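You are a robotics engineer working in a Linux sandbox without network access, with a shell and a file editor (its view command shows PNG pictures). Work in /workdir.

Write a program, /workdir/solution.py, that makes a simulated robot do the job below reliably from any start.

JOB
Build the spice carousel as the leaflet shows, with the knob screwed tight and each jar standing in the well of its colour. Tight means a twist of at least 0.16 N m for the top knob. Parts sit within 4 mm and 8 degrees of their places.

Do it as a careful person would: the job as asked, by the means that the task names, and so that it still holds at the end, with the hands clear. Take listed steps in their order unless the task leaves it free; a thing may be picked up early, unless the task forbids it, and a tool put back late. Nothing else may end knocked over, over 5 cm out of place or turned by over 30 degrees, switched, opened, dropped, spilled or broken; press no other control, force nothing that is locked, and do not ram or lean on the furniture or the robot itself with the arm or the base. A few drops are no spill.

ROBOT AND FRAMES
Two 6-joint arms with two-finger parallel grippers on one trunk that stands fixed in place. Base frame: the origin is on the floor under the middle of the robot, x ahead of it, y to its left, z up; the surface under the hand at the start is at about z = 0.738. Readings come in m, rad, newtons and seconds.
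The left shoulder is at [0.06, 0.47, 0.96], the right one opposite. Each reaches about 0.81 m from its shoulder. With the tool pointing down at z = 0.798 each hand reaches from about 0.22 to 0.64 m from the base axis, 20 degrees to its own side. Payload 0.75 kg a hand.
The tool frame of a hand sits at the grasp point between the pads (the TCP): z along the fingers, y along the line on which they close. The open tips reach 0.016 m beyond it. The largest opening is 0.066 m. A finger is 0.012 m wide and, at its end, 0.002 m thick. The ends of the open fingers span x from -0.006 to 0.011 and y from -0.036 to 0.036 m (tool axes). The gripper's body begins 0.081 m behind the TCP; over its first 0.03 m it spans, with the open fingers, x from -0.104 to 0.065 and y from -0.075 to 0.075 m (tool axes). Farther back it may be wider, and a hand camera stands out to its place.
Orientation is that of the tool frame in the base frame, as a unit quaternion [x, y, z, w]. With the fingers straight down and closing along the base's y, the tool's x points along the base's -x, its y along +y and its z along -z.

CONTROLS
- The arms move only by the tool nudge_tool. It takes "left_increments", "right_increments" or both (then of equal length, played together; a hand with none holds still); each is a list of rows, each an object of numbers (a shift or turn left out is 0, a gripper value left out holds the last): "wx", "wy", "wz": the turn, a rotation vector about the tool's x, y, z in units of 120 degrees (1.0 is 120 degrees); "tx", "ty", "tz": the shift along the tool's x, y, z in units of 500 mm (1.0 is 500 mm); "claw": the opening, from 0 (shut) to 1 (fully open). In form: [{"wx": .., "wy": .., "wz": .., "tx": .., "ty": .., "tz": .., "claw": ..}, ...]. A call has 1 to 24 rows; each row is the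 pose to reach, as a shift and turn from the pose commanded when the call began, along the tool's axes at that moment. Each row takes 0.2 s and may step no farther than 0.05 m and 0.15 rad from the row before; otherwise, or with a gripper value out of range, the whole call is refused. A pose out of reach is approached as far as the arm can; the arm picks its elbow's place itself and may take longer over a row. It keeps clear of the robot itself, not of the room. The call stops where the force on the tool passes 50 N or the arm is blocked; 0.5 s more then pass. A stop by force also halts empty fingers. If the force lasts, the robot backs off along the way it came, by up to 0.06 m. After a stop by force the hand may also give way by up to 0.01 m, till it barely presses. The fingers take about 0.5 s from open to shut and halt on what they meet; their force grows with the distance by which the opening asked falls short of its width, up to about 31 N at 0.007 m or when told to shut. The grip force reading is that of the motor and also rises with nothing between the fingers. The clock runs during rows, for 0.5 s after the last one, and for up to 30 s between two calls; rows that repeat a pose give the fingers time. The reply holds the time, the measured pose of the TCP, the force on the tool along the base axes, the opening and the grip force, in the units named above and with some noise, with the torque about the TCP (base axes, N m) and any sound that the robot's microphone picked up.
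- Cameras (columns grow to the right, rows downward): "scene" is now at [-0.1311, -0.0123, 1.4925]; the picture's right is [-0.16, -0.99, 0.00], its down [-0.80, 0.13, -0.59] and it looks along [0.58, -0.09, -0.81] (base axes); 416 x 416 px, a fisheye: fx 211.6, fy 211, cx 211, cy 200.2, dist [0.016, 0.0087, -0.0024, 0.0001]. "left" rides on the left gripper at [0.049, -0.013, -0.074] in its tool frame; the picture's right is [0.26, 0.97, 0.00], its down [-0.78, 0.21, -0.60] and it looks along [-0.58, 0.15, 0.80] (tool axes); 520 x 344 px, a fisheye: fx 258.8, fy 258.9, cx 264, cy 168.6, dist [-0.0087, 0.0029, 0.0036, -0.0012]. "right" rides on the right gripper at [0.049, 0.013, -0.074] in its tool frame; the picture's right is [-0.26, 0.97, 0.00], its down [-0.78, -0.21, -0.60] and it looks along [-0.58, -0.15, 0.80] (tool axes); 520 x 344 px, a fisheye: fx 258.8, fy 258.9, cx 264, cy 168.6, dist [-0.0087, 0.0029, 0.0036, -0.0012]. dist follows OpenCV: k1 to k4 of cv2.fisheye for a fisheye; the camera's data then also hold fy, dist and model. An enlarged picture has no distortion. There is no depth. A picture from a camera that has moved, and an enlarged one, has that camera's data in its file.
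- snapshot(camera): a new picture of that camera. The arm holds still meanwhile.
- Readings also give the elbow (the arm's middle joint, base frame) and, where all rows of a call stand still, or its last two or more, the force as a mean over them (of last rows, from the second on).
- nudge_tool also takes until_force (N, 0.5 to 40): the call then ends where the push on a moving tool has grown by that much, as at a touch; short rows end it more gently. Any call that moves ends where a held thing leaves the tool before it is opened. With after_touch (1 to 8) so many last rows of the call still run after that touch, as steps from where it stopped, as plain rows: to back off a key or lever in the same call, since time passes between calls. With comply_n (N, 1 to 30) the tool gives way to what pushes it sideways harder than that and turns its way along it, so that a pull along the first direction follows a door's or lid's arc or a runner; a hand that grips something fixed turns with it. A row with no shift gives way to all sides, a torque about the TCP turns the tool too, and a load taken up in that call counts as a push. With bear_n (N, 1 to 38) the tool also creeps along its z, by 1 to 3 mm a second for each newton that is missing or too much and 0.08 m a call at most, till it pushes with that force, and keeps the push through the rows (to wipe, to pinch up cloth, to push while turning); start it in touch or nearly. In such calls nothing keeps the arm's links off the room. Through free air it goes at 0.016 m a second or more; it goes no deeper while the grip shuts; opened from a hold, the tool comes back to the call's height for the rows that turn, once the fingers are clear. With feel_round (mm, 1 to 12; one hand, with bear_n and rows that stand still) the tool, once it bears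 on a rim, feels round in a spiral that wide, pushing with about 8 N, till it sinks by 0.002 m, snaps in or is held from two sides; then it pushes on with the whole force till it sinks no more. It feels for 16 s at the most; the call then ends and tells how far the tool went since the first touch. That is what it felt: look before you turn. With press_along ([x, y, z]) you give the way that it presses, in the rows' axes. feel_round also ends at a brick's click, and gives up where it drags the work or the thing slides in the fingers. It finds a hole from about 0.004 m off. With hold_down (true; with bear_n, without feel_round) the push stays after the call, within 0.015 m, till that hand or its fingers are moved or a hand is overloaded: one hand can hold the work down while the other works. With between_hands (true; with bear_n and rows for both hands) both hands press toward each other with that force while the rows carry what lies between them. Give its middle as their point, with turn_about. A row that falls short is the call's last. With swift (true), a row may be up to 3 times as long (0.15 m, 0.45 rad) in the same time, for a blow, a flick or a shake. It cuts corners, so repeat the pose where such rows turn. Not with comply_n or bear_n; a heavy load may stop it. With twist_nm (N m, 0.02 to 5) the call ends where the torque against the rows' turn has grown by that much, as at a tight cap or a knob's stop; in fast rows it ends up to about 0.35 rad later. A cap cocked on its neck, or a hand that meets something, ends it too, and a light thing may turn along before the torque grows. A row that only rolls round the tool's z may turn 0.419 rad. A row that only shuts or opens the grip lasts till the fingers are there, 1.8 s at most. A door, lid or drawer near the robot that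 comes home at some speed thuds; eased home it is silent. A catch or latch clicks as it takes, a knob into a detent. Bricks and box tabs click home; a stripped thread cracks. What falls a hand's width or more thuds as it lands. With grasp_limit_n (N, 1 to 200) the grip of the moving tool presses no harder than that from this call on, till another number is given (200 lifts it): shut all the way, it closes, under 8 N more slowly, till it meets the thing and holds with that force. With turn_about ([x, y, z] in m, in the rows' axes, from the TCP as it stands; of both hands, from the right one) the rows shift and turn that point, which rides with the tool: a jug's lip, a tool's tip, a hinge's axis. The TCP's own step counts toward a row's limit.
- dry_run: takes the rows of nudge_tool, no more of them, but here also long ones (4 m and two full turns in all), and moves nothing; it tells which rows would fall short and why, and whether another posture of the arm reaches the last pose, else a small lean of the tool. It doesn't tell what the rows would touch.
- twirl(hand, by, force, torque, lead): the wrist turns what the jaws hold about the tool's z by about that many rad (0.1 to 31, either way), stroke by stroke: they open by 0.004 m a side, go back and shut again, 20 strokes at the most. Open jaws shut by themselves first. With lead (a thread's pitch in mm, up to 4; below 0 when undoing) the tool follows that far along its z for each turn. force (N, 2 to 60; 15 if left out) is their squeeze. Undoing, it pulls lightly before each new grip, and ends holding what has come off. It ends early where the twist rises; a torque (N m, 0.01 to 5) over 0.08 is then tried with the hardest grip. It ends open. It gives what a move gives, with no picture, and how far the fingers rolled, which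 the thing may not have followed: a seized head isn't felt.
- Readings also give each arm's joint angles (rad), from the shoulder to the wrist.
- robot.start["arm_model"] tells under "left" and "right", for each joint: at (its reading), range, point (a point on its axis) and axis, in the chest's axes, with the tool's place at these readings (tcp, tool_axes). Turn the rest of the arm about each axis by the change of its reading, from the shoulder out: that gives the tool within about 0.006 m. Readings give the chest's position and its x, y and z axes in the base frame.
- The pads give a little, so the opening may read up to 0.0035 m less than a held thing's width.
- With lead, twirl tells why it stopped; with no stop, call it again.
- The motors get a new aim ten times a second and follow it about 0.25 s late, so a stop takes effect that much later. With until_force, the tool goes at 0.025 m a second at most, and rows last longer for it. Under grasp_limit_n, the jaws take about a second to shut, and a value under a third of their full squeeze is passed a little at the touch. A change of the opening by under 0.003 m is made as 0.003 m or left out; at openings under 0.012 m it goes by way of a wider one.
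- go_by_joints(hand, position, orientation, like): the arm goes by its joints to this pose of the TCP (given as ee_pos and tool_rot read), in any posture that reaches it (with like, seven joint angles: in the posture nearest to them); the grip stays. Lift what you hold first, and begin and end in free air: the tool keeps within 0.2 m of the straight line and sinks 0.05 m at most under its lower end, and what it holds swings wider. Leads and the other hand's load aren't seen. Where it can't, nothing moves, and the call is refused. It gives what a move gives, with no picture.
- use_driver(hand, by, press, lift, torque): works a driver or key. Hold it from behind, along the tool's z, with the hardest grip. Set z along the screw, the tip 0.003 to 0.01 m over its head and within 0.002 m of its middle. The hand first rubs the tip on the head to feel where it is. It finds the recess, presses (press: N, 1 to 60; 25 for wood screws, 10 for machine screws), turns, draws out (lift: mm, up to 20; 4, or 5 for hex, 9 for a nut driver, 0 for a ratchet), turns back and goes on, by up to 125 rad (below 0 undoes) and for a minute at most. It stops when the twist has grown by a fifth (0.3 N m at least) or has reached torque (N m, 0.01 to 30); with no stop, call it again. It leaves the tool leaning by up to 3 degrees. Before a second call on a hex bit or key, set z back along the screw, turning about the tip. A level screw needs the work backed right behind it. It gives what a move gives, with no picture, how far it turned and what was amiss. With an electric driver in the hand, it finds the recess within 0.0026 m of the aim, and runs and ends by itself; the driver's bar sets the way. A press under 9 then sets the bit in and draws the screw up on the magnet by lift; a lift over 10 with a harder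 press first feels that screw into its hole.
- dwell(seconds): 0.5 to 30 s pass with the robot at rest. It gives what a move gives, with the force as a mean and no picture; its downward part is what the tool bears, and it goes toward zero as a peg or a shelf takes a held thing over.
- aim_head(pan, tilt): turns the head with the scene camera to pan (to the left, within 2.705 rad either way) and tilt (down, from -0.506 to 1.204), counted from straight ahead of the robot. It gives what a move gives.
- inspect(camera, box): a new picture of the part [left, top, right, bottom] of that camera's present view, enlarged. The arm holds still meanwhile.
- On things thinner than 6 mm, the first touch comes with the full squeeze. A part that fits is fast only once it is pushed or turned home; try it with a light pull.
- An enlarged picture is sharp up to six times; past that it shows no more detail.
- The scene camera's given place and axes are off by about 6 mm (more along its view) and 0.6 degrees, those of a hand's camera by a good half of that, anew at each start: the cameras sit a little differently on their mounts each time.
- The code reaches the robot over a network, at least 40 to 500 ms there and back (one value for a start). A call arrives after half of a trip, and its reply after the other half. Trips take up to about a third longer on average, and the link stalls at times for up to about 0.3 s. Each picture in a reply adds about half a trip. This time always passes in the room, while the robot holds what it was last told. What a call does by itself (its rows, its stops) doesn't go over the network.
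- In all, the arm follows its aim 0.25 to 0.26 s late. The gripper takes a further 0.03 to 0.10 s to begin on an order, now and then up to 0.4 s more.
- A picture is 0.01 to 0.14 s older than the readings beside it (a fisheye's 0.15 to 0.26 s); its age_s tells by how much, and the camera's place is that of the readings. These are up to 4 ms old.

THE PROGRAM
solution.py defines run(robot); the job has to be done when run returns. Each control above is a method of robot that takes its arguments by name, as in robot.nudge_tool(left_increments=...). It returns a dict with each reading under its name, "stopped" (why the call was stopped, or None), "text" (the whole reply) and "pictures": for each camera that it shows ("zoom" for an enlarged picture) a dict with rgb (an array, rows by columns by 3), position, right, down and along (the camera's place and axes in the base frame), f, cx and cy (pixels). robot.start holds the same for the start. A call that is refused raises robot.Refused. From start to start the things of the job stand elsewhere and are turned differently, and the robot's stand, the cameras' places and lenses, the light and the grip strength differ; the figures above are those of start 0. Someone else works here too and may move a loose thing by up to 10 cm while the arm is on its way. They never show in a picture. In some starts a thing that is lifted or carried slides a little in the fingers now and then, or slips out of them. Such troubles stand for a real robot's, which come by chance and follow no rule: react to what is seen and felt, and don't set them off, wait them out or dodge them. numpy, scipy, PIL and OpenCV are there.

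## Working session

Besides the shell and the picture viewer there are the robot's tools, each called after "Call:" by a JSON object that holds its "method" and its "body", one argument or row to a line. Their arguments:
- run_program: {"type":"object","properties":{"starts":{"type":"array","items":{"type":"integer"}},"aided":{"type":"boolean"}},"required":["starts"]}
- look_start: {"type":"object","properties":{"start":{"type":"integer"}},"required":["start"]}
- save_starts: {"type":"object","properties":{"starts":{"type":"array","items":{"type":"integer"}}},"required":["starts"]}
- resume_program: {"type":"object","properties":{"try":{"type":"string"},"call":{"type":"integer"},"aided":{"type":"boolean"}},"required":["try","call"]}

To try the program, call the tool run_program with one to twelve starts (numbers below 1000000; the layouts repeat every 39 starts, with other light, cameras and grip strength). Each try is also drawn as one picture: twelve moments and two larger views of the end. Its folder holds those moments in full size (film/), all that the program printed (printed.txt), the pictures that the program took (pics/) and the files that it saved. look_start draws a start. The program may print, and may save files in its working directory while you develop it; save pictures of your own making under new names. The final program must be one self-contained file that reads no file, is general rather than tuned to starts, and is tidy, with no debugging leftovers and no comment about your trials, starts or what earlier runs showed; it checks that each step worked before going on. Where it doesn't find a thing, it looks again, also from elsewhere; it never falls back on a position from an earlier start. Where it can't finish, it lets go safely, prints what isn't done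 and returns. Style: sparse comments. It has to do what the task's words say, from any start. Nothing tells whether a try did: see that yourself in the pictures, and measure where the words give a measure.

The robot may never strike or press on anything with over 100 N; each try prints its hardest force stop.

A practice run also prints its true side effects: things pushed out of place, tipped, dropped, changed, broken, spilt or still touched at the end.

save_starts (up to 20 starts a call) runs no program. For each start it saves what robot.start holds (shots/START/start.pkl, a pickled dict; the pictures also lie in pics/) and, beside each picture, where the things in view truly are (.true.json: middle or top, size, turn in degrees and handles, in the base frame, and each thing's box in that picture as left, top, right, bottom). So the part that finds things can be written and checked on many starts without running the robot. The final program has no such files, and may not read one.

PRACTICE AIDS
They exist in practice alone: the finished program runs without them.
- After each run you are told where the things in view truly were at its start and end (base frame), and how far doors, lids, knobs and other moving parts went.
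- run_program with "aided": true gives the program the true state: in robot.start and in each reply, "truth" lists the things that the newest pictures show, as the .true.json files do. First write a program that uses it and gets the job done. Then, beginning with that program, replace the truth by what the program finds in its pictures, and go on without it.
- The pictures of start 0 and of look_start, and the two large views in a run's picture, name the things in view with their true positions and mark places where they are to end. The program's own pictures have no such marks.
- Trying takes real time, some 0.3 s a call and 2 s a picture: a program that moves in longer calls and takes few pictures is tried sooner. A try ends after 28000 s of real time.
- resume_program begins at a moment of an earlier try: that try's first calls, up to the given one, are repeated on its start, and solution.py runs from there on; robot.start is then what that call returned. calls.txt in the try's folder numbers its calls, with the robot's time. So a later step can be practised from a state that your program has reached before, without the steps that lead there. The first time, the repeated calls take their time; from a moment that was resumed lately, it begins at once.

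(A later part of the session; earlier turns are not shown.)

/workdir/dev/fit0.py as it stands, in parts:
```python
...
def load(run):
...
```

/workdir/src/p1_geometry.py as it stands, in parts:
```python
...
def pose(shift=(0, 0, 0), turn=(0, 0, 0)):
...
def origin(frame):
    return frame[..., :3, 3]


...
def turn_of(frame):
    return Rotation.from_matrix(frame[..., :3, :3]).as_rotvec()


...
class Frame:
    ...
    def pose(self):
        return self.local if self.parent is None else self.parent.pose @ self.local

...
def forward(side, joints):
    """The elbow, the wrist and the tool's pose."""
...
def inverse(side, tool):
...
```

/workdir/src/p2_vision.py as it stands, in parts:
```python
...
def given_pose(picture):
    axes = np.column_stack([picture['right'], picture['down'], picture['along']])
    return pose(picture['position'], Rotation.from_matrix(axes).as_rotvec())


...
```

View /workdir/start0/pics/000_scene.png

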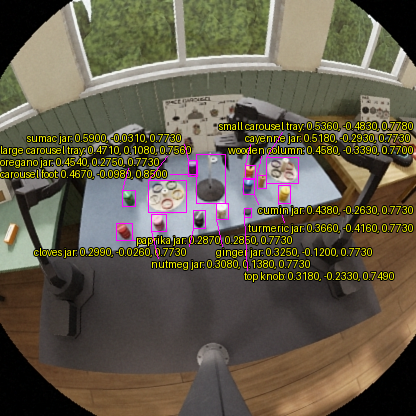

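```bash
cd /workdir && cat solution.py dev/kin0.py dev/t2.py dev/t3.py dev/mont.py; ls runs/007_start0 runs/007_start0/pics | head -60; head -c 1500 runs/007_start0/calls.txt
```

```text
import numpy as np, pickle
from scipy.spatial.transform import Rotation as Ro
np.set_printoptions(precision=4,suppress=True,linewidth=200)
def proj(c,P):
    d=np.array(P)-c['position']; x,y,z=d@c['right'],d@c['down'],d@c['along']
    if 'dist' not in c: return np.stack([c['cx']+c['f']*x/z,c['cy']+c['f']*y/z],-1)
    r=np.hypot(x,y); t=np.arctan2(r,z); k=c['dist']; td=t*(1+k[0]*t**2+k[1]*t**4+k[2]*t**6+k[3]*t**8)
    return np.stack([c['cx']+c['f']*td*x/r, c['cy']+c['fy']*td*y/r],-1)
DOWN=np.diag([-1.,1,-1])
def ori(yaw=0,tilt=0,roll=0):
    return Ro.from_euler('ZY',[yaw,tilt],degrees=True).as_matrix()@DOWN@Ro.from_euler('z',roll,degrees=True).as_matrix()
class Bot:
    def __init__(s,robot):
        s.r=robot; s.last=dict(robot.start); s.log=[]
    def call(s,name,**k):
        r=getattr(s.r,name)(**k)
        s.last.update({a:b for a,b in r.items()})
        s.log.append((name,k,dict(s.last)))
        return r
    def pose(s,h): return np.array(s.last[h+'_ee_pos']),Ro.from_quat(s.last[h+'_tool_rot']).as_matrix()
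    def move(s,h,p=None,R=None,claw=None,step=0.04,**k):
        p0,R0=s.pose(h)
        p=p0 if p is None else np.array(p,float); R=R0 if R is None else R
        t=R0.T@(p-p0); w=Ro.from_matrix(R0.T@R).as_rotvec()
        n=int(max(1,np.ceil(np.linalg.norm(t)/step),np.ceil(np.linalg.norm(w)/0.14)))
        rows=[]
        for i in range(1,min(n,24)+1):
            a=i/n; row=dict(zip(['tx','ty','tz','wx','wy','wz'],[float(v) for v in np.r_[t*a*2,w*a/np.radians(120)]]))
            if claw is not None: row['claw']=claw
            rows.append(row)
        r=s.call('nudge_tool',**{h+'_increments':rows},**k)
        if n>24 and not r['stopped']: return s.move(h,p,R,claw,step,**k)
        return r
    def goj(s,h,p,R,**k):
        return s.call('go_by_joints',hand=h,position=[float(v) for v in p],orientation=[float(v) for v in Ro.from_matrix(R).as_quat()],**k)
    def snap(s,c): return s.call('snapshot',camera=c)['pictures'][c]
    def zoom(s,cam,c,P,h):
        u,v=proj(c,P); return s.call('inspect',camera=cam,box=[int(u-h),int(v-h),int(u-h)+2*h,int(v-h)+2*h])['pictures']['zoom']
    def save(s): pickle.dump((s.r.start,s.log),open('log.pkl','wb'))
import numpy as np
from scipy.spatial.transform import Rotation as Ro
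rv=lambda w:Ro.from_rotvec(w).as_matrix()
Rz=lambda a:rv([0,0,a]);Ry=lambda a:rv([0,a,0])
def fk(h,q,dl=np.zeros(4)):
    sg=-1 if h=='left' else 1
    p=np.array([.06,-sg*.47,.96]);R=Rz(sg*q[0]);P=[p];A=[sg*R[:,2]]
    R=R@Ry(q[1]);P.append(p);A.append(R[:,1]);p=p+R@[.05955+dl[3],0,.3+dl[0]]
    R=R@Ry(q[2]);P.append(p);A.append(R[:,1]);p=p+R@[0,0,.3+dl[1]]
    R=R@Rz(sg*q[3]);P.append(p);A.append(sg*R[:,2])
    R=R@Ry(q[4]);P.append(p);A.append(R[:,1])
    R=R@Rz(sg*q[5]);P.append(p);A.append(sg*R[:,2])
    return R,p+R@[0,0,.1997+dl[2]],np.array(P),np.array(A)
def grav(h,q):
    R,p,P,A=fk(h,q)
    ms=[(.8,P[1]*.3+P[2]*.7,2),(.75,P[2]*.45+P[3]*.55,3),(.75,P[3]*.6+p*.4,6)]
    return np.array([sum(m*np.cross(c-P[j],[0,0,-9.81])@A[j] for m,c,k in ms if j<k) for j in range(6)])
def ik(h,R,p,near):
    sg=-1 if h=='left' else 1
    w=p-.1997*R[:,2]-[.06,-sg*.47,.96];a=np.hypot(.05955,.3);d=np.linalg.norm(w);off=np.arctan2(.05955,.3)
    yaw=np.arctan2(w[1],w[0]);bend=np.arccos((d*d-a*a-.09)/(.6*a));up=np.arccos(w[2]/d)-np.arccos((d*d+a*a-.09)/(2*a*d))
    M=(Rz(yaw)@Ry(up+bend)).T@R;o=[]
    for f in(1,-1): o.append(np.array([sg*yaw,up-off,bend+off,sg*np.arctan2(f*M[1,2],f*M[0,2]),f*np.arccos(M[2,2]),sg*np.arctan2(f*M[2,1],-f*M[2,0])]))
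    return min(o,key=lambda q:abs(q-near).sum())
def run(robot):
    b=Bot(robot)
    b.call('aim_head',pan=0.0,tilt=0.9)
    b.move('right',b.pose('right')[0]*[1,1,0]+[0,0,1.05]);b.move('left',b.pose('left')[0]*[1,1,0]+[0,0,1.05])
    b.move('right',[.25,-.7,1.1],ori(-50))
    c=b.snap('scene')
    h='left';off=np.radians([-0.15,0.5,-0.89,0.78,2.44,-0.83]);sag=np.radians([0,0,.24,.11,.14,0]);base=np.array([6.96,2.32,3.52])*1e-3
    def go(p,R,n=3,**k):
        q=ik(h,R,np.array(p)-base-R[:,2]*.009,np.zeros(6));q=q-off-sag*grav(h,q);R,p=fk(h,q)[:2]
        for i in range(n): r=b.move(h,p,R,**k)
        r=b.call('dwell',seconds=.5);print((b.pose(h)[0]-p)*1e3,r['left_mean force'],r['left_width'],r['left_gripper_force'])
    R=ori(-46,-35)
    go([.475,.041,1.02],R)
    go([.475,.041,.935],R,step=.02)
    b.snap(h)
    for box in ([200,100,330,230],[220,190,330,300]): b.call('inspect',camera=h,box=box)
    b.move(h,claw=0);b.snap(h);b.zoom('scene',c,[.475,.041,.9],25)
    go([.475,.041,.955],R,n=4,step=.005);b.zoom('scene',c,[.475,.041,.85],25);print([t for t in b.last['truth'] if 'foot' in t['name']])
    go([.425,-.055,.955],R,step=.01)
    go([.425,-.055,.934],R,n=4,step=.005)
    b.move(h,claw=1)
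    go([.425,-.055,1.0],R,n=1,step=.02);b.move(h,[.3,.3,1.05])
    b.zoom('scene',c,[.425,-.055,.85],25)
import numpy as np
from scipy.spatial.transform import Rotation as Ro
rv=lambda w:Ro.from_rotvec(w).as_matrix()
Rz=lambda a:rv([0,0,a]);Ry=lambda a:rv([0,a,0])
def fk(h,q,dl=np.zeros(4)):
    sg=-1 if h=='left' else 1
    p=np.array([.06,-sg*.47,.96]);R=Rz(sg*q[0]);P=[p];A=[sg*R[:,2]]
    R=R@Ry(q[1]);P.append(p);A.append(R[:,1]);p=p+R@[.05955+dl[3],0,.3+dl[0]]
    R=R@Ry(q[2]);P.append(p);A.append(R[:,1]);p=p+R@[0,0,.3+dl[1]]
    R=R@Rz(sg*q[3]);P.append(p);A.append(sg*R[:,2])
    R=R@Ry(q[4]);P.append(p);A.append(R[:,1])
    R=R@Rz(sg*q[5]);P.append(p);A.append(sg*R[:,2])
    return R,p+R@[0,0,.1997+dl[2]],np.array(P),np.array(A)
def grav(h,q):
    R,p,P,A=fk(h,q)
    ms=[(.8,P[1]*.3+P[2]*.7,2),(.75,P[2]*.45+P[3]*.55,3),(.75,P[3]*.6+p*.4,6)]
    return np.array([sum(m*np.cross(c-P[j],[0,0,-9.81])@A[j] for m,c,k in ms if j<k) for j in range(6)])
def ik(h,R,p,near):
    sg=-1 if h=='left' else 1
    w=p-.1997*R[:,2]-[.06,-sg*.47,.96];a=np.hypot(.05955,.3);d=np.linalg.norm(w);off=np.arctan2(.05955,.3)
    yaw=np.arctan2(w[1],w[0]);bend=np.arccos((d*d-a*a-.09)/(.6*a));up=np.arccos(w[2]/d)-np.arccos((d*d+a*a-.09)/(2*a*d))
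    M=(Rz(yaw)@Ry(up+bend)).T@R;o=[]
    for f in(1,-1): o.append(np.array([sg*yaw,up-off,bend+off,sg*np.arctan2(f*M[1,2],f*M[0,2]),f*np.arccos(M[2,2]),sg*np.arctan2(f*M[2,1],-f*M[2,0])]))
    return min(o,key=lambda q:abs(q-near).sum())
from fit0 import *
import sys
runs=sys.argv[2:]
D=[]
for run in runs:
    cams,objs,sc=load('../runs/'+run); keep=[]
    for c in cams:
        if c.name=='scene':
            if c.zoom: keep.append(c)
            continue
        E=edges(c,objs,sc,G)
        if len(E)<3: continue
        q=coarse(c,E);r=pnp(c,objs,sc,G)
        if r[0]>.5: keep.append(c)
        else: print('bad',c.name,q,r)
    sz=[c for c in keep if c.name=='scene']
    res=[pnp(c,objs,sc,G,(14,12,10,8,6,4,3,2,2)) if len(edges(c,objs,sc,G))>2 else (0,0) for c in sz];b=sz[np.argmax([r[0]**3*r[1] for r in res])]
    for c in sz: c.R,c.p=b.R.copy(),b.p.copy()
    D.append([keep,objs,sc,{n:(R.copy(),p.copy()) for n,(R,p) in objs.items()},sc,np.zeros((3,3))])
gk=[k for k in G if k not in('a1','a2','bh')];G0=dict(G)
fixed='fr sh jr jh Lr Sr Lh Sh cr ch er eh kh'.split()
for it,w in enumerate([3,2.5,2,2,1.5,1.5,1.5,1.5]):
    idx=len(gk);blocks=[];lay=[]
    for d in D:
        cams,objs,sc=d[:3];oi={n:idx+3*i for i,n in enumerate(objs)};idx+=3*len(objs);si=idx;idx+=1;li=idx;idx+=9;ci={};sci=idx;idx+=6
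        for c in cams:
            if c.name=='scene': ci[c]=sci
            else: ci[c]=idx;idx+=6
            l=li+3*['scene','left','right'].index(c.name)
            for n,(S,W,uv,nn) in edges(c,objs,sc,G).items():
                R,p=objs[n];e,q=find(c,uv,nn,w);e=np.where(q>0,e,0);Q=(W-c.p)@c.R
                Gr=np.stack([((c.pc(Q+x*1e-5)-uv)*nn).sum(1)/1e-5 for x in np.eye(3)],1);Gw=Gr@c.R.T
                P0=points(S,tubes(n,G)*sc)[0]
                Jg=np.stack([((points(S,tubes(n,{**G,k:G[k]+1})*sc)[0]-P0)@R.T*Gw).sum(1) for k in gk],1)
                J=np.c_[Jg,Gw[:,:2],np.cross(W-p,Gw)[:,2],((W-p)*Gw).sum(1),-Gr,-np.cross(Q,Gr),((uv-[c.c['cx'],c.c['cy']])*nn).sum(1),nn]
                cols=np.r_[np.arange(len(gk)),oi[n]+np.arange(3),si,ci[c]+np.arange(6),l+np.arange(3)]
                blocks.append((cols,J,e,q))
        lay.append((oi,si,ci,li))
    H=np.zeros((idx,idx));b=np.zeros(idx)
    for cols,J,e,q in blocks:
        wt=q/(1+(e/(w*.3))**2)/.5**2;H[np.ix_(cols,cols)]+=J.T@(J*wt[:,None]);b[cols]+=J.T@(wt*e)
    def prior(i,err,s): H[i,i]+=1/s**2;b[i]+=err/s**2
    for i,k in enumerate(gk): prior(i,G0[k]-G[k],.1 if k in fixed else 2)
    for d,(oi,si,ci,li) in zip(D,lay):
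        for n,i in oi.items():
            for j in (0,1): prior(i+j,d[3][n][1][j]-d[1][n][1][j],.0003)
        prior(si,d[4]-d[2],.001)
        for j in range(9): prior(li+j,-d[5].flat[j],[.01,1,1][j%3])
    x=np.linalg.solve(H+np.eye(idx)*1e-3,b)
    for i,k in enumerate(gk): G[k]+=x[i]
    for d,(oi,si,ci,li) in zip(D,lay):
        d[2]*=1+x[si];d[5]+=x[li:li+9].reshape(3,3)
        for n,i in oi.items(): R,p=d[1][n];d[1][n]=(rv([0,0,x[i+2]])@R,p+[x[i],x[i+1],0])
        for c,i in ci.items():
            c.p=c.p+c.R@x[i:i+3];c.R=c.R@rv(x[i+3:i+6]);l=li+3*['scene','left','right'].index(c.name)
            c.c=dict(c.c);c.c['f']*=1+x[l];c.c['cx']+=x[l+1];c.c['cy']+=x[l+2]
            if 'fy' in c.c:c.c['fy']*=1+x[l]
    e=np.concatenate([b[2][b[3]>0] for b in blocks]);print(it,len(e),np.median(abs(e)))
print({k:round(float(v),2) for k,v in G.items()})
out=[]
for d in D:
    print('scale',d[2],d[4],'lens',d[5].ravel());c=d[0][0];print('scene',(c.p-c.p0)@c.R0,np.degrees(Ro.from_matrix(c.R0.T@c.R).as_rotvec()))
    out.append([(c.name,c.R0,c.p0,c.R,c.p,c.H,{k:v for k,v in c.read.items() if k.startswith(c.name)},c.read['clock']) for c in d[0] if c.name!='scene'])
for c in D[0][0]:
    if c.name!='scene': print(c.name[0],np.array(c.read[c.name+'_joint angles'])[[0,1,3,4,5,6]].round(2),(1e3*(c.p-c.p0)).round(1),np.degrees(Ro.from_matrix(c.R@c.R0.T).as_rotvec()).round(2))
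pickle.dump(out,open(sys.argv[1],'wb'))
from kin0 import *
import pickle,sys
from scipy.optimize import least_squares
np.set_printoptions(precision=2,suppress=True,linewidth=200)
for D in pickle.load(open(sys.argv[1],'rb')):
  for h in('left','right'):
    d=[x for x in D if x[0]==h];Q=[np.array(x[6][h+'_joint angles'])[[0,1,3,4,5,6]] for x in d]
    e=np.array([fk(h,q)[1]-x[6][h+'_ee_pos'] for q,x in zip(Q,d)])*1e3
    gs=[grav(h,q) for q in Q]
    for mode in (0,1,2):
        def res(x,raw=False):
            o=[]
            for q,g,(_,R0,p0,R,p,H,r,_) in zip(Q,gs,d):
                Ra,pa=fk(h,q)[:2];Rb,pb=fk(h,q+x[:6]+g*np.r_[0,x[12:16],0],x[19:23])[:2]
                Rm=Ra.T@R0@rv(x[9:12]);pm=Ra.T@(p0-pa)+x[6:9]
                B=rv(np.r_[x[23:25],0]);S=np.array([.06,.47*(1 if h=='left' else -1),.96])
                Rc=B@Rb@Rm;pc=S+B@(pb+Rb@pm-S)+x[16:19]
                o.append(np.r_[(pc+Rc[:,2]*.15-p-R[:,2]*.15)*1e3,np.degrees(Ro.from_matrix(Rc@R.T).as_rotvec())*(1 if raw else 4)])
            if raw: return np.array(o)
            sg=np.r_[[.05]*6,[.004]*3,[.008]*3,[.02 if mode else 1e-6]*4,[.005 if mode>1 else 1e-6]*7,[.01 if mode>1 else 1e-6]*2]
            return np.r_[np.ravel(o),x/sg*.5]
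        s=least_squares(res,np.zeros(25),x_scale=.01,max_nfev=8,loss='soft_l1',f_scale=3);s=least_squares(res,s.x,x_scale=.01,max_nfev=10,loss='cauchy',f_scale=2);x=s.x;o=res(x,True)
        print(h,mode,len(d),'off',np.degrees(x[:6]),'mnt',x[6:9]*1e3,np.degrees(x[9:12]),'sag',np.degrees(x[12:16]),'geo',x[16:23]*1e3 if mode>1 else '','res',1.48*np.median(abs(o),0))
  print(e.mean(0),e.std(0))
import sys,cv2,numpy as np,glob
def mont(files,out,cols=2,scale=1.0,label=True):
    ims=[cv2.imread(f) if isinstance(f,str) else f for f in files]
    ims=[cv2.resize(i,None,fx=scale,fy=scale,interpolation=cv2.INTER_CUBIC if scale>1 else cv2.INTER_AREA) for i in ims]
    h=max(i.shape[0] for i in ims);w=max(i.shape[1] for i in ims)
    rows=(len(ims)+cols-1)//cols
    M=np.zeros((rows*h,cols*w,3),np.uint8)
    for k,i in enumerate(ims):
        if label and isinstance(files[k],str): cv2.putText(i,files[k].split('/')[-1][:-4],(3,14),0,.5,(0,255,255),1)
        M[k//cols*h:k//cols*h+i.shape[0],k%cols*w:k%cols*w+i.shape[1]]=i
    cv2.imwrite(out,M)
if __name__=='__main__':
    mont(sys.argv[4:],sys.argv[1],int(sys.argv[2]),float(sys.argv[3]))
runs/007_start0:
calls.txt
film
film.png
log.pkl
pics
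printed.txt
solution.py

runs/007_start0/pics:
000_left.json
000_left.png
000_right.json
000_right.png
000_scene.json
000_scene.png
007_scene.json
007_scene.png
008_zoom.json
008_zoom.png
009_zoom.json
009_zoom.png
010_zoom.json
010_zoom.png
011_zoom.json
011_zoom.png
012_zoom.json
012_zoom.png
013_zoom.json
013_zoom.png
014_zoom.json
014_zoom.png
015_zoom.json
015_zoom.png
028_left.json
028_left.png
037_left.json
037_left.png
048_left.json
048_left.png
054_left.json
054_left.png
062_left.json
062_left.png
073_left.json
073_left.png
079_left.json
079_left.png
085_left.json
085_left.png
091_left.json
091_left.png
097_left.json
097_left.png
105_left.json
105_left.png
111_left.json
111_left.png
117_left.json
117_left.png
1 1.3 s aim_head
2 2.4 s nudge_tool
3 4.0 s nudge_tool
4 7.6 s nudge_tool
5 11.3 s nudge_tool
6 11.6 s snapshot
7 12.0 s inspect
8 12.3 s inspect
9 12.7 s inspect
10 13.1 s inspect
11 13.5 s inspect
12 13.8 s inspect
13 14.2 s inspect
14 14.6 s inspect
15 15.7 s nudge_tool
16 16.9 s nudge_tool
17 18.2 s nudge_tool
18 19.4 s nudge_tool
19 22.0 s go_by_joints
20 23.6 s nudge_tool
21 24.8 s dwell
22 25.1 s snapshot
23 26.8 s nudge_tool
24 28.0 s nudge_tool
25 30.8 s go_by_joints
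26 32.1 s nudge_tool
27 33.4 s dwell
28 33.6 s snapshot
29 35.1 s nudge_tool
30 36.4 s nudge_tool
31 37.6 s nudge_tool
32 40.6 s go_by_joints
33 41.6 s nudge_tool
34 42.8 s dwell
35 43.1 s snapshot
36 44.4 s nudge_tool
37 46.6 s go_by_joints
38 48.0 s nudge_tool
39 49.2 s dwell
40 49.5 s snapshot
41 51.0 s nudge_tool
42 52.2 s nudge_tool
43 54.5 s go_by_joints
44 55.7 s nudge_tool
45 57.0 s dwell
46 57.2 s snapshot
47 58.5 s nudge_tool
48 59.7 s nudge_tool
49 61.0 s nudge_tool
50 65.1 s go_by_joints
51 66.5 s nudge_tool
52 67.7 s dwell
53 68.0 s snapshot
54 69.5 s nudge_tool
55 74.6 s go_by_joints
56 75.6 s nudge_tool
57 76.8 s dwell
58 77.1 s snapshot
59 78.2 s nudge_tool
60 79.7 s go_by_joints
61 80.7 s nudge_tool
62 81.9 s dwell
63 82.2 s snapshot
64 83.3 s nudge_tool
65 87.4 s go_by_joints
66 88.8 s nudge_tool
67 90.0 s dwell
68 90.2 s snapshot
69 91.7 s nudge_tool
70 96.5 s go_by_joints
71 97.5 s nudge_tool
72 98.7 s dwell
73 99.0 s snapshot
74 100.0 s nudge_tool
75 101.2 s nudge_tool
76 105.3 s go_
```

View /workdir/dev/lay1.png

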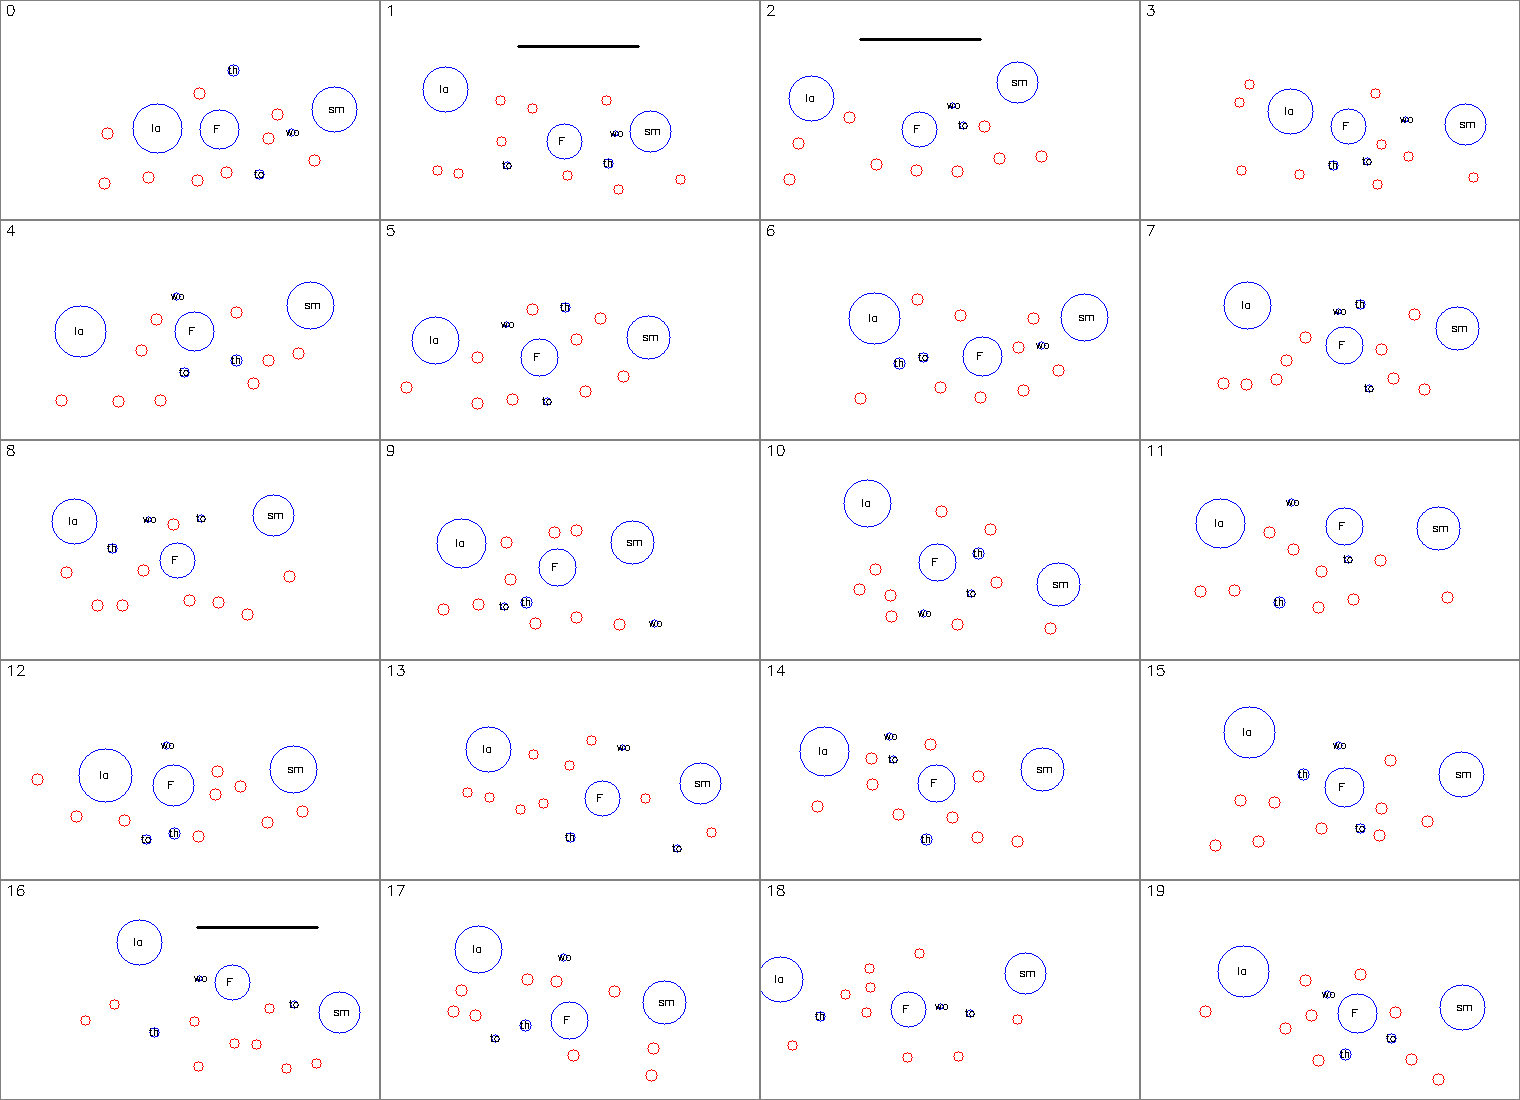

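```bash
cd /workdir && python3 dev/mont.py dev/m.png 4 1 runs/007_start0/pics/0{08,09,10,11,12,13,14,15}_zoom.png; sed -n '/^def run/,$p' runs/007_start0/solution.py; ls runs/004_start0/pics runs/005_start0/pics
```

```text
def run(robot):
    b=Bot(robot)
    rng=np.random.default_rng(0)
    try:
        b.call('aim_head',pan=0.0,tilt=0.9)
        b.move('right',b.pose('right')[0]*[1,1,0]+[0,0,1.1]);b.move('left',b.pose('left')[0]*[1,1,0]+[0,0,1.1])
        b.move('right',[.25,-.7,1.1],ori(-50))
        b.move('left',[.25,.7,1.1],ori(50))
        c=b.snap('scene')
        T={t['name']:t for t in b.last['truth']}
        F=np.array(T['carousel foot']['centre'])
        for x in (.35,.6):
            for y in (.42,.14,-.14,-.42):
                b.zoom('scene',c,[x,y,.77],42)
        for h,sg in (('left',1),('right',-1)):
            for i in range(30):
                p=np.array([rng.uniform(.35,.58),sg*rng.uniform(-.1,.4),rng.uniform(.92,1.05)])
                yaw=np.degrees(np.arctan2(p[1]-sg*.47,p[0]-.06))
                if np.hypot(*(p-F)[:2])<.22 or sg*(p[1]-F[1])<0: p[2]=rng.uniform(1.02,1.06)
                tilt=0 if i<14 else -rng.uniform(0,45)
                roll=rng.uniform(-150,150) if tilt>-15 else rng.choice([-1,1])*rng.uniform(100,160)
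                R=ori(yaw+(0 if i<14 else rng.uniform(-40,40)),tilt,roll)
                try:
                    b.move(h,b.pose(h)[0]*[1,1,0]+[0,0,1.08])
                    b.goj(h,p*[1,1,0]+[0,0,1.08],R,like=[0.4,0.2,0,1.5,0,1.3,0])
                    b.move(h,p,R)
                except robot.Refused as e: print('REF',str(e)[:80]); continue
                b.call('dwell',seconds=0.5)
                b.snap(h)
            b.move(h,b.pose(h)[0]*[1,1,0]+[0,0,1.08])
            b.goj(h,[.25,sg*.7,1.1],ori(sg*50),like=[0.4,0.2,0,1.5,0,1.3,0])
    finally: b.save()
runs/004_start0/pics:
000_left.json
000_left.png
000_right.json
000_right.png
000_scene.json
000_scene.png
003_scene.json
003_scene.png
004_zoom.json
004_zoom.png
005_zoom.json
005_zoom.png
006_zoom.json
006_zoom.png
007_zoom.json
007_zoom.png

runs/005_start0/pics:
000_left.json
000_left.png
000_right.json
000_right.png
000_scene.json
000_scene.png
004_scene.json
004_scene.png
005_zoom.json
005_zoom.png
006_zoom.json
006_zoom.png
007_zoom.json
007_zoom.png
008_zoom.json
008_zoom.png
009_zoom.json
009_zoom.png
010_zoom.json
010_zoom.png
011_zoom.json
011_zoom.png
```

View /workdir/dev/m.png

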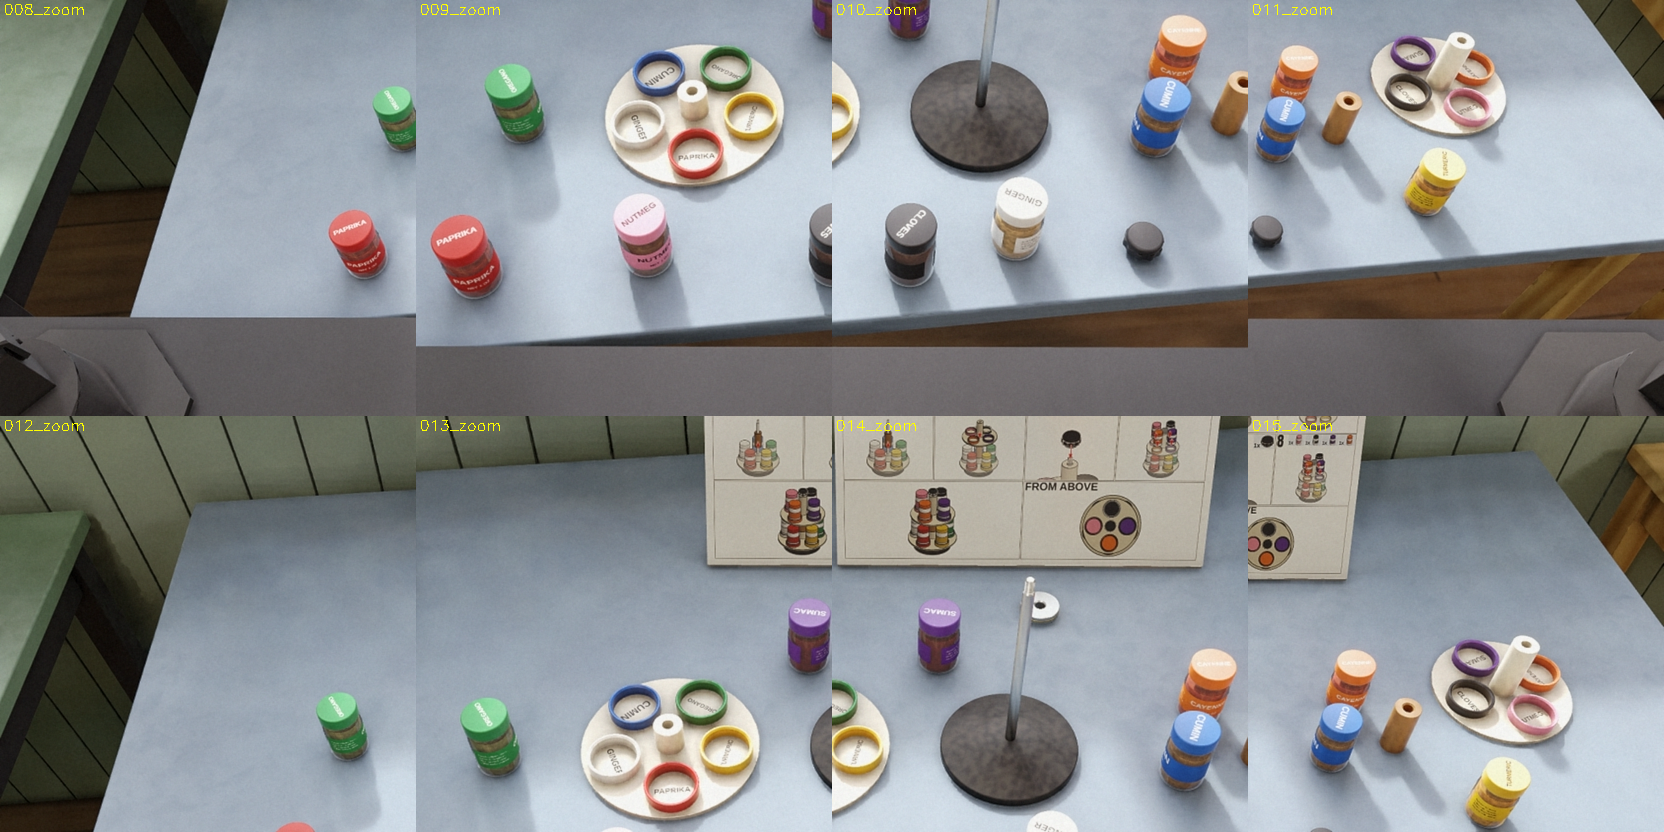

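```bash
cd /workdir/dev && cat > t6.py <<'E'
import pickle,time,sys
exec(''.join(open(f'../src/{f}.py').read() for f in('p1_geometry','p2_vision','p3_finder')))
np.set_printoptions(precision=5,suppress=True,linewidth=200)
st,log=pickle.load(open('../runs/007_start5/log.pkl','rb'))
r=log[20][2];print({k:v for k,v in r.items() if k not in('pictures','text','truth') and 'right' not in k});print(r['text'][:600]);print(r['truth'][:2])
p=log[21][2]['pictures']['left'];print({k:v for k,v in p.items() if k!='rgb'})
for h,s in(('left',-1),('right',1)):
    D=[];M=[]
    for n,k,r in log:
        if n=='snapshot' and k['camera']==h:
            q=np.array(r[h+'_joint angles'])[[0,1,3,4,5,6]];T=pose(r[h+'_ee_pos'],Rotation.from_quat(r[h+'_tool_rot']).as_rotvec())
            F=forward(s,q)[2];G=given_pose(r['pictures'][h])
            if q[4]>0:D.append(np.r_[origin(T)-origin(F),turn_of(inv(F)@T),inverse(s,T)-q])
            M.append(np.r_[origin(inv(T)@G),turn_of(inv(T)@G),origin(inv(F)@G),turn_of(inv(F)@G)])
    print(np.median(D,0),np.std(D,0),np.mean(M,0),np.std(M,0),sep='\n')
print(st['arm_model']['right'])
E
python3 t6.py
```

```text
{'stopped': None, 'clock': 23.0, 'left_ee_pos': [0.3923, 0.3299, 0.9953], 'left_tool_rot': [-0.32, 0.948, -0.002, 0.002], 'left_wrist_force': [1.3, -0.4, 3.5], 'left_torque': [0.12, 0.21, 0.03], 'left_width': 0.066, 'left_gripper_force': 0.0, 'left_joint angles': [0.398, 0.023, 0.0, 1.761, 0.0, 1.351, 1.049], 'left_elbow': [0.1211, 0.444, 1.2588], 'chest position': [0.0002, 0.0001, 0.9598], 'chest axes': [[1.0, 0.0, 0.0], [0.0, 1.0, 0.0], [0.0, 0.0, 1.0]], 'head pan, tilt': [0.002, 0.899], 'arm_model': {'left': {'at': [0.36652, -0.03264, 0.00017, 1.77378, -0.00175, 1.41441, 0.36495], 'range': [[-3.05433, 3.05433], [-1.81514, 1.22173], [0.0, 0.0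], [0.03491, 3.10669], [-3.05433, 3.05433], [-1.8326, 2.19911], [-3.05433, 3.05433]], 'point': [[0.06, 0.47, -0.0481], [0.06, 0.47, 0.0], [0.06, 0.47, 0.0], [0.1064, 0.4522, 0.3018], [0.2904, 0.3816, 0.2679], [0.3824, 0.3462, 0.2509], [0.3811, 0.3469, 0.1462]], 'axis': [[0.0, 0.0, -1.0], [0.3584, 0.9336, 0.0], [0.0, 0.0, 0.0], [0.3584, 0.9336, 0.0], [-0.9201, 0.3532, 0.1695], [0.3586, 0.9335, 0.0017], [0.0124, -0.0066, 0.9999]], 'slides': [False, False, False, False, False, False, False], 'tcp': [0.38, 0.3475, 0.0512], 'tool_axes': [[-0.9999, 0.0011, 0.0116], [0.0012, 1.0, 0.0066], [-0.0116, 0.0066, -0.9999]]}, 'right': {'at': [1.07582, 0.40527, 0.0, 1.08909, 0.00227, 1.66243, 1.06867], 'range': [[-3.05433, 3.05433], [-1.81514, 1.22173], [0.0, 0.0], [0.03491, 3.10669], [-3.05433, 3.05433], [-1.8326, 2.19911], [-3.05433, 3.05433]], 'point': [[0.06, -0.47, -0.048], [0.06, -0.47, 0.0], [0.06, -0.47, 0.0], [0.1422, -0.3177, 0.2522], [0.2369, -0.1423, 0.2675], [0.2843, -0.0545, 0.2751], [0.2833, -0.0558, 0.1703]], 'axis': [[0.0, 0.0, 1.0], [-0.88, 0.475, 0.0], [0.0, 0.0, 0.0], [-0.88, 0.475, 0.0], [0.4736, 0.8774, 0.0762], [-0.8801, 0.4749, 0.0023], [-0.0093, -0.0124, -0.9999]], 'slides': [False, False, False, False, False, False, False], 'tcp': [0.2825, -0.057, 0.0754], 'tool_axes': [[-0.9999, -0.0064, 0.0086], [-0.0065, 0.9999, -0.0123], [-0.0085, -0.0124, -0.9999]]}}, "left joints allow a turn about the tool's z of": [4.014, -1.92], 'taken': '', '3.80 times; it has an f, cx and cy of its own': '', '4.64 times; it has an f, cx and cy of its own': '', '3.82 times; it has an f, cx and cy of its own': '', '3.98 times; it has an f, cx and cy of its own': '', '4.00 times; it has an f, cx and cy of its own': '', 'left_mean force': [0.96, -0.05, 3.08]}
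clock: 23.0
left_ee_pos: [0.3923, 0.3299, 0.9953]
left_tool_rot: [-0.32, 0.948, -0.002, 0.002]
left_wrist_force: [1.3, -0.4, 3.5]
left_mean force: [0.96, -0.05, 3.08]
left_torque: [0.12, 0.21, 0.03]
left_width: 0.066
left_gripper_force: 0.0
left_joint angles: [0.398, 0.023, 0.0, 1.761, 0.0, 1.351, 1.049]
left_elbow: [0.1211, 0.444, 1.2588]
right_ee_pos: [0.2483, -0.6981, 1.0937]
right_tool_rot: [0.422, 0.907, 0.012, -0.007]
right_wrist_force: [-3.5, 3.6, -3.0]
right_mean force: [-3.35, 4.68, -3.36]
right_torque: [0.03, 0.17, -0.01]
right_width: 0.066
right_gripper_force: 0.1
right_joint angles
[{'name': 'carousel foot', 'centre': [0.443, 0.101, 0.844], 'size': [0.128, 0.128, 0.211], 'yaw': -77.0, 'tilt': 0, 'foot_top_z': [0.739, 0.95]}, {'name': 'thrust bearing', 'centre': [0.607, 0.015, 0.743], 'size': [0.039, 0.039, 0.01], 'yaw': 126.0, 'tilt': 0, 'foot_top_z': [0.739, 0.748]}]
{'position': array([0.3621, 0.2892, 1.069 ]), 'right': array([-0.789 ,  0.6143, -0.0071]), 'down': array([0.489 , 0.6349, 0.5981]), 'along': array([ 0.3719,  0.4684, -0.8014]), 'f': 258.8, 'cx': 264.0, 'cy': 168.6, 'fy': 258.9, 'dist': array([-0.0087,  0.0029,  0.0036, -0.0012]), 'model': 'fisheye', 'age_s': 0.201}
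[ 0.00011  0.00011 -0.0001   0.0002  -0.0006  -0.00137 -0.00014  0.00013 -0.00018  0.00019  0.00009  0.00087]
[0.00024 0.00033 0.00025 0.00071 0.00075 0.0012  0.00078 0.00084 0.00125 0.00101 0.00133 0.00111]
[ 0.04859 -0.01414 -0.07404 -0.54368 -0.41871  1.26491  0.04853 -0.01413 -0.07398 -0.54399 -0.41898  1.26375]
[0.00015 0.00015 0.00016 0.00093 0.00119 0.00074 0.00025 0.00033 0.00022 0.00124 0.00107 0.00106]
[-0.00008  0.00002 -0.00014  0.      -0.00047  0.00017  0.00011  0.00005  0.00042  0.00025 -0.00056  0.00006]
[0.0002  0.00026 0.00033 0.00109 0.00105 0.00079 0.00065 0.00068 0.00094 0.00157 0.0011  0.00136]
[ 0.04835  0.01249 -0.07341 -0.44833 -0.5825   1.75988  0.04833  0.01248 -0.07325 -0.44864 -0.58286  1.75997]
[0.00018 0.00017 0.00011 0.00107 0.00131 0.00084 0.00016 0.00017 0.00023 0.00138 0.0008  0.00089]
{'at': [1.07582, 0.40527, 0.0, 1.08909, 0.00227, 1.66243, 1.06867], 'range': [[-3.05433, 3.05433], [-1.81514, 1.22173], [0.0, 0.0], [0.03491, 3.10669], [-3.05433, 3.05433], [-1.8326, 2.19911], [-3.05433, 3.05433]], 'point': [[0.06, -0.47, -0.048], [0.06, -0.47, 0.0], [0.06, -0.47, 0.0], [0.1422, -0.3177, 0.2522], [0.2369, -0.1423, 0.2675], [0.2843, -0.0545, 0.2751], [0.2833, -0.0558, 0.1703]], 'axis': [[0.0, 0.0, 1.0], [-0.88, 0.475, 0.0], [0.0, 0.0, 0.0], [-0.88, 0.475, 0.0], [0.4736, 0.8774, 0.0762], [-0.8801, 0.4749, 0.0023], [-0.0093, -0.0124, -0.9999]], 'slides': [False, False, False, False, False, False, False], 'tcp': [0.2825, -0.057, 0.0754], 'tool_axes': [[-0.9999, -0.0064, 0.0086], [-0.0065, 0.9999, -0.0123], [-0.0085, -0.0124, -0.9999]]}
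```

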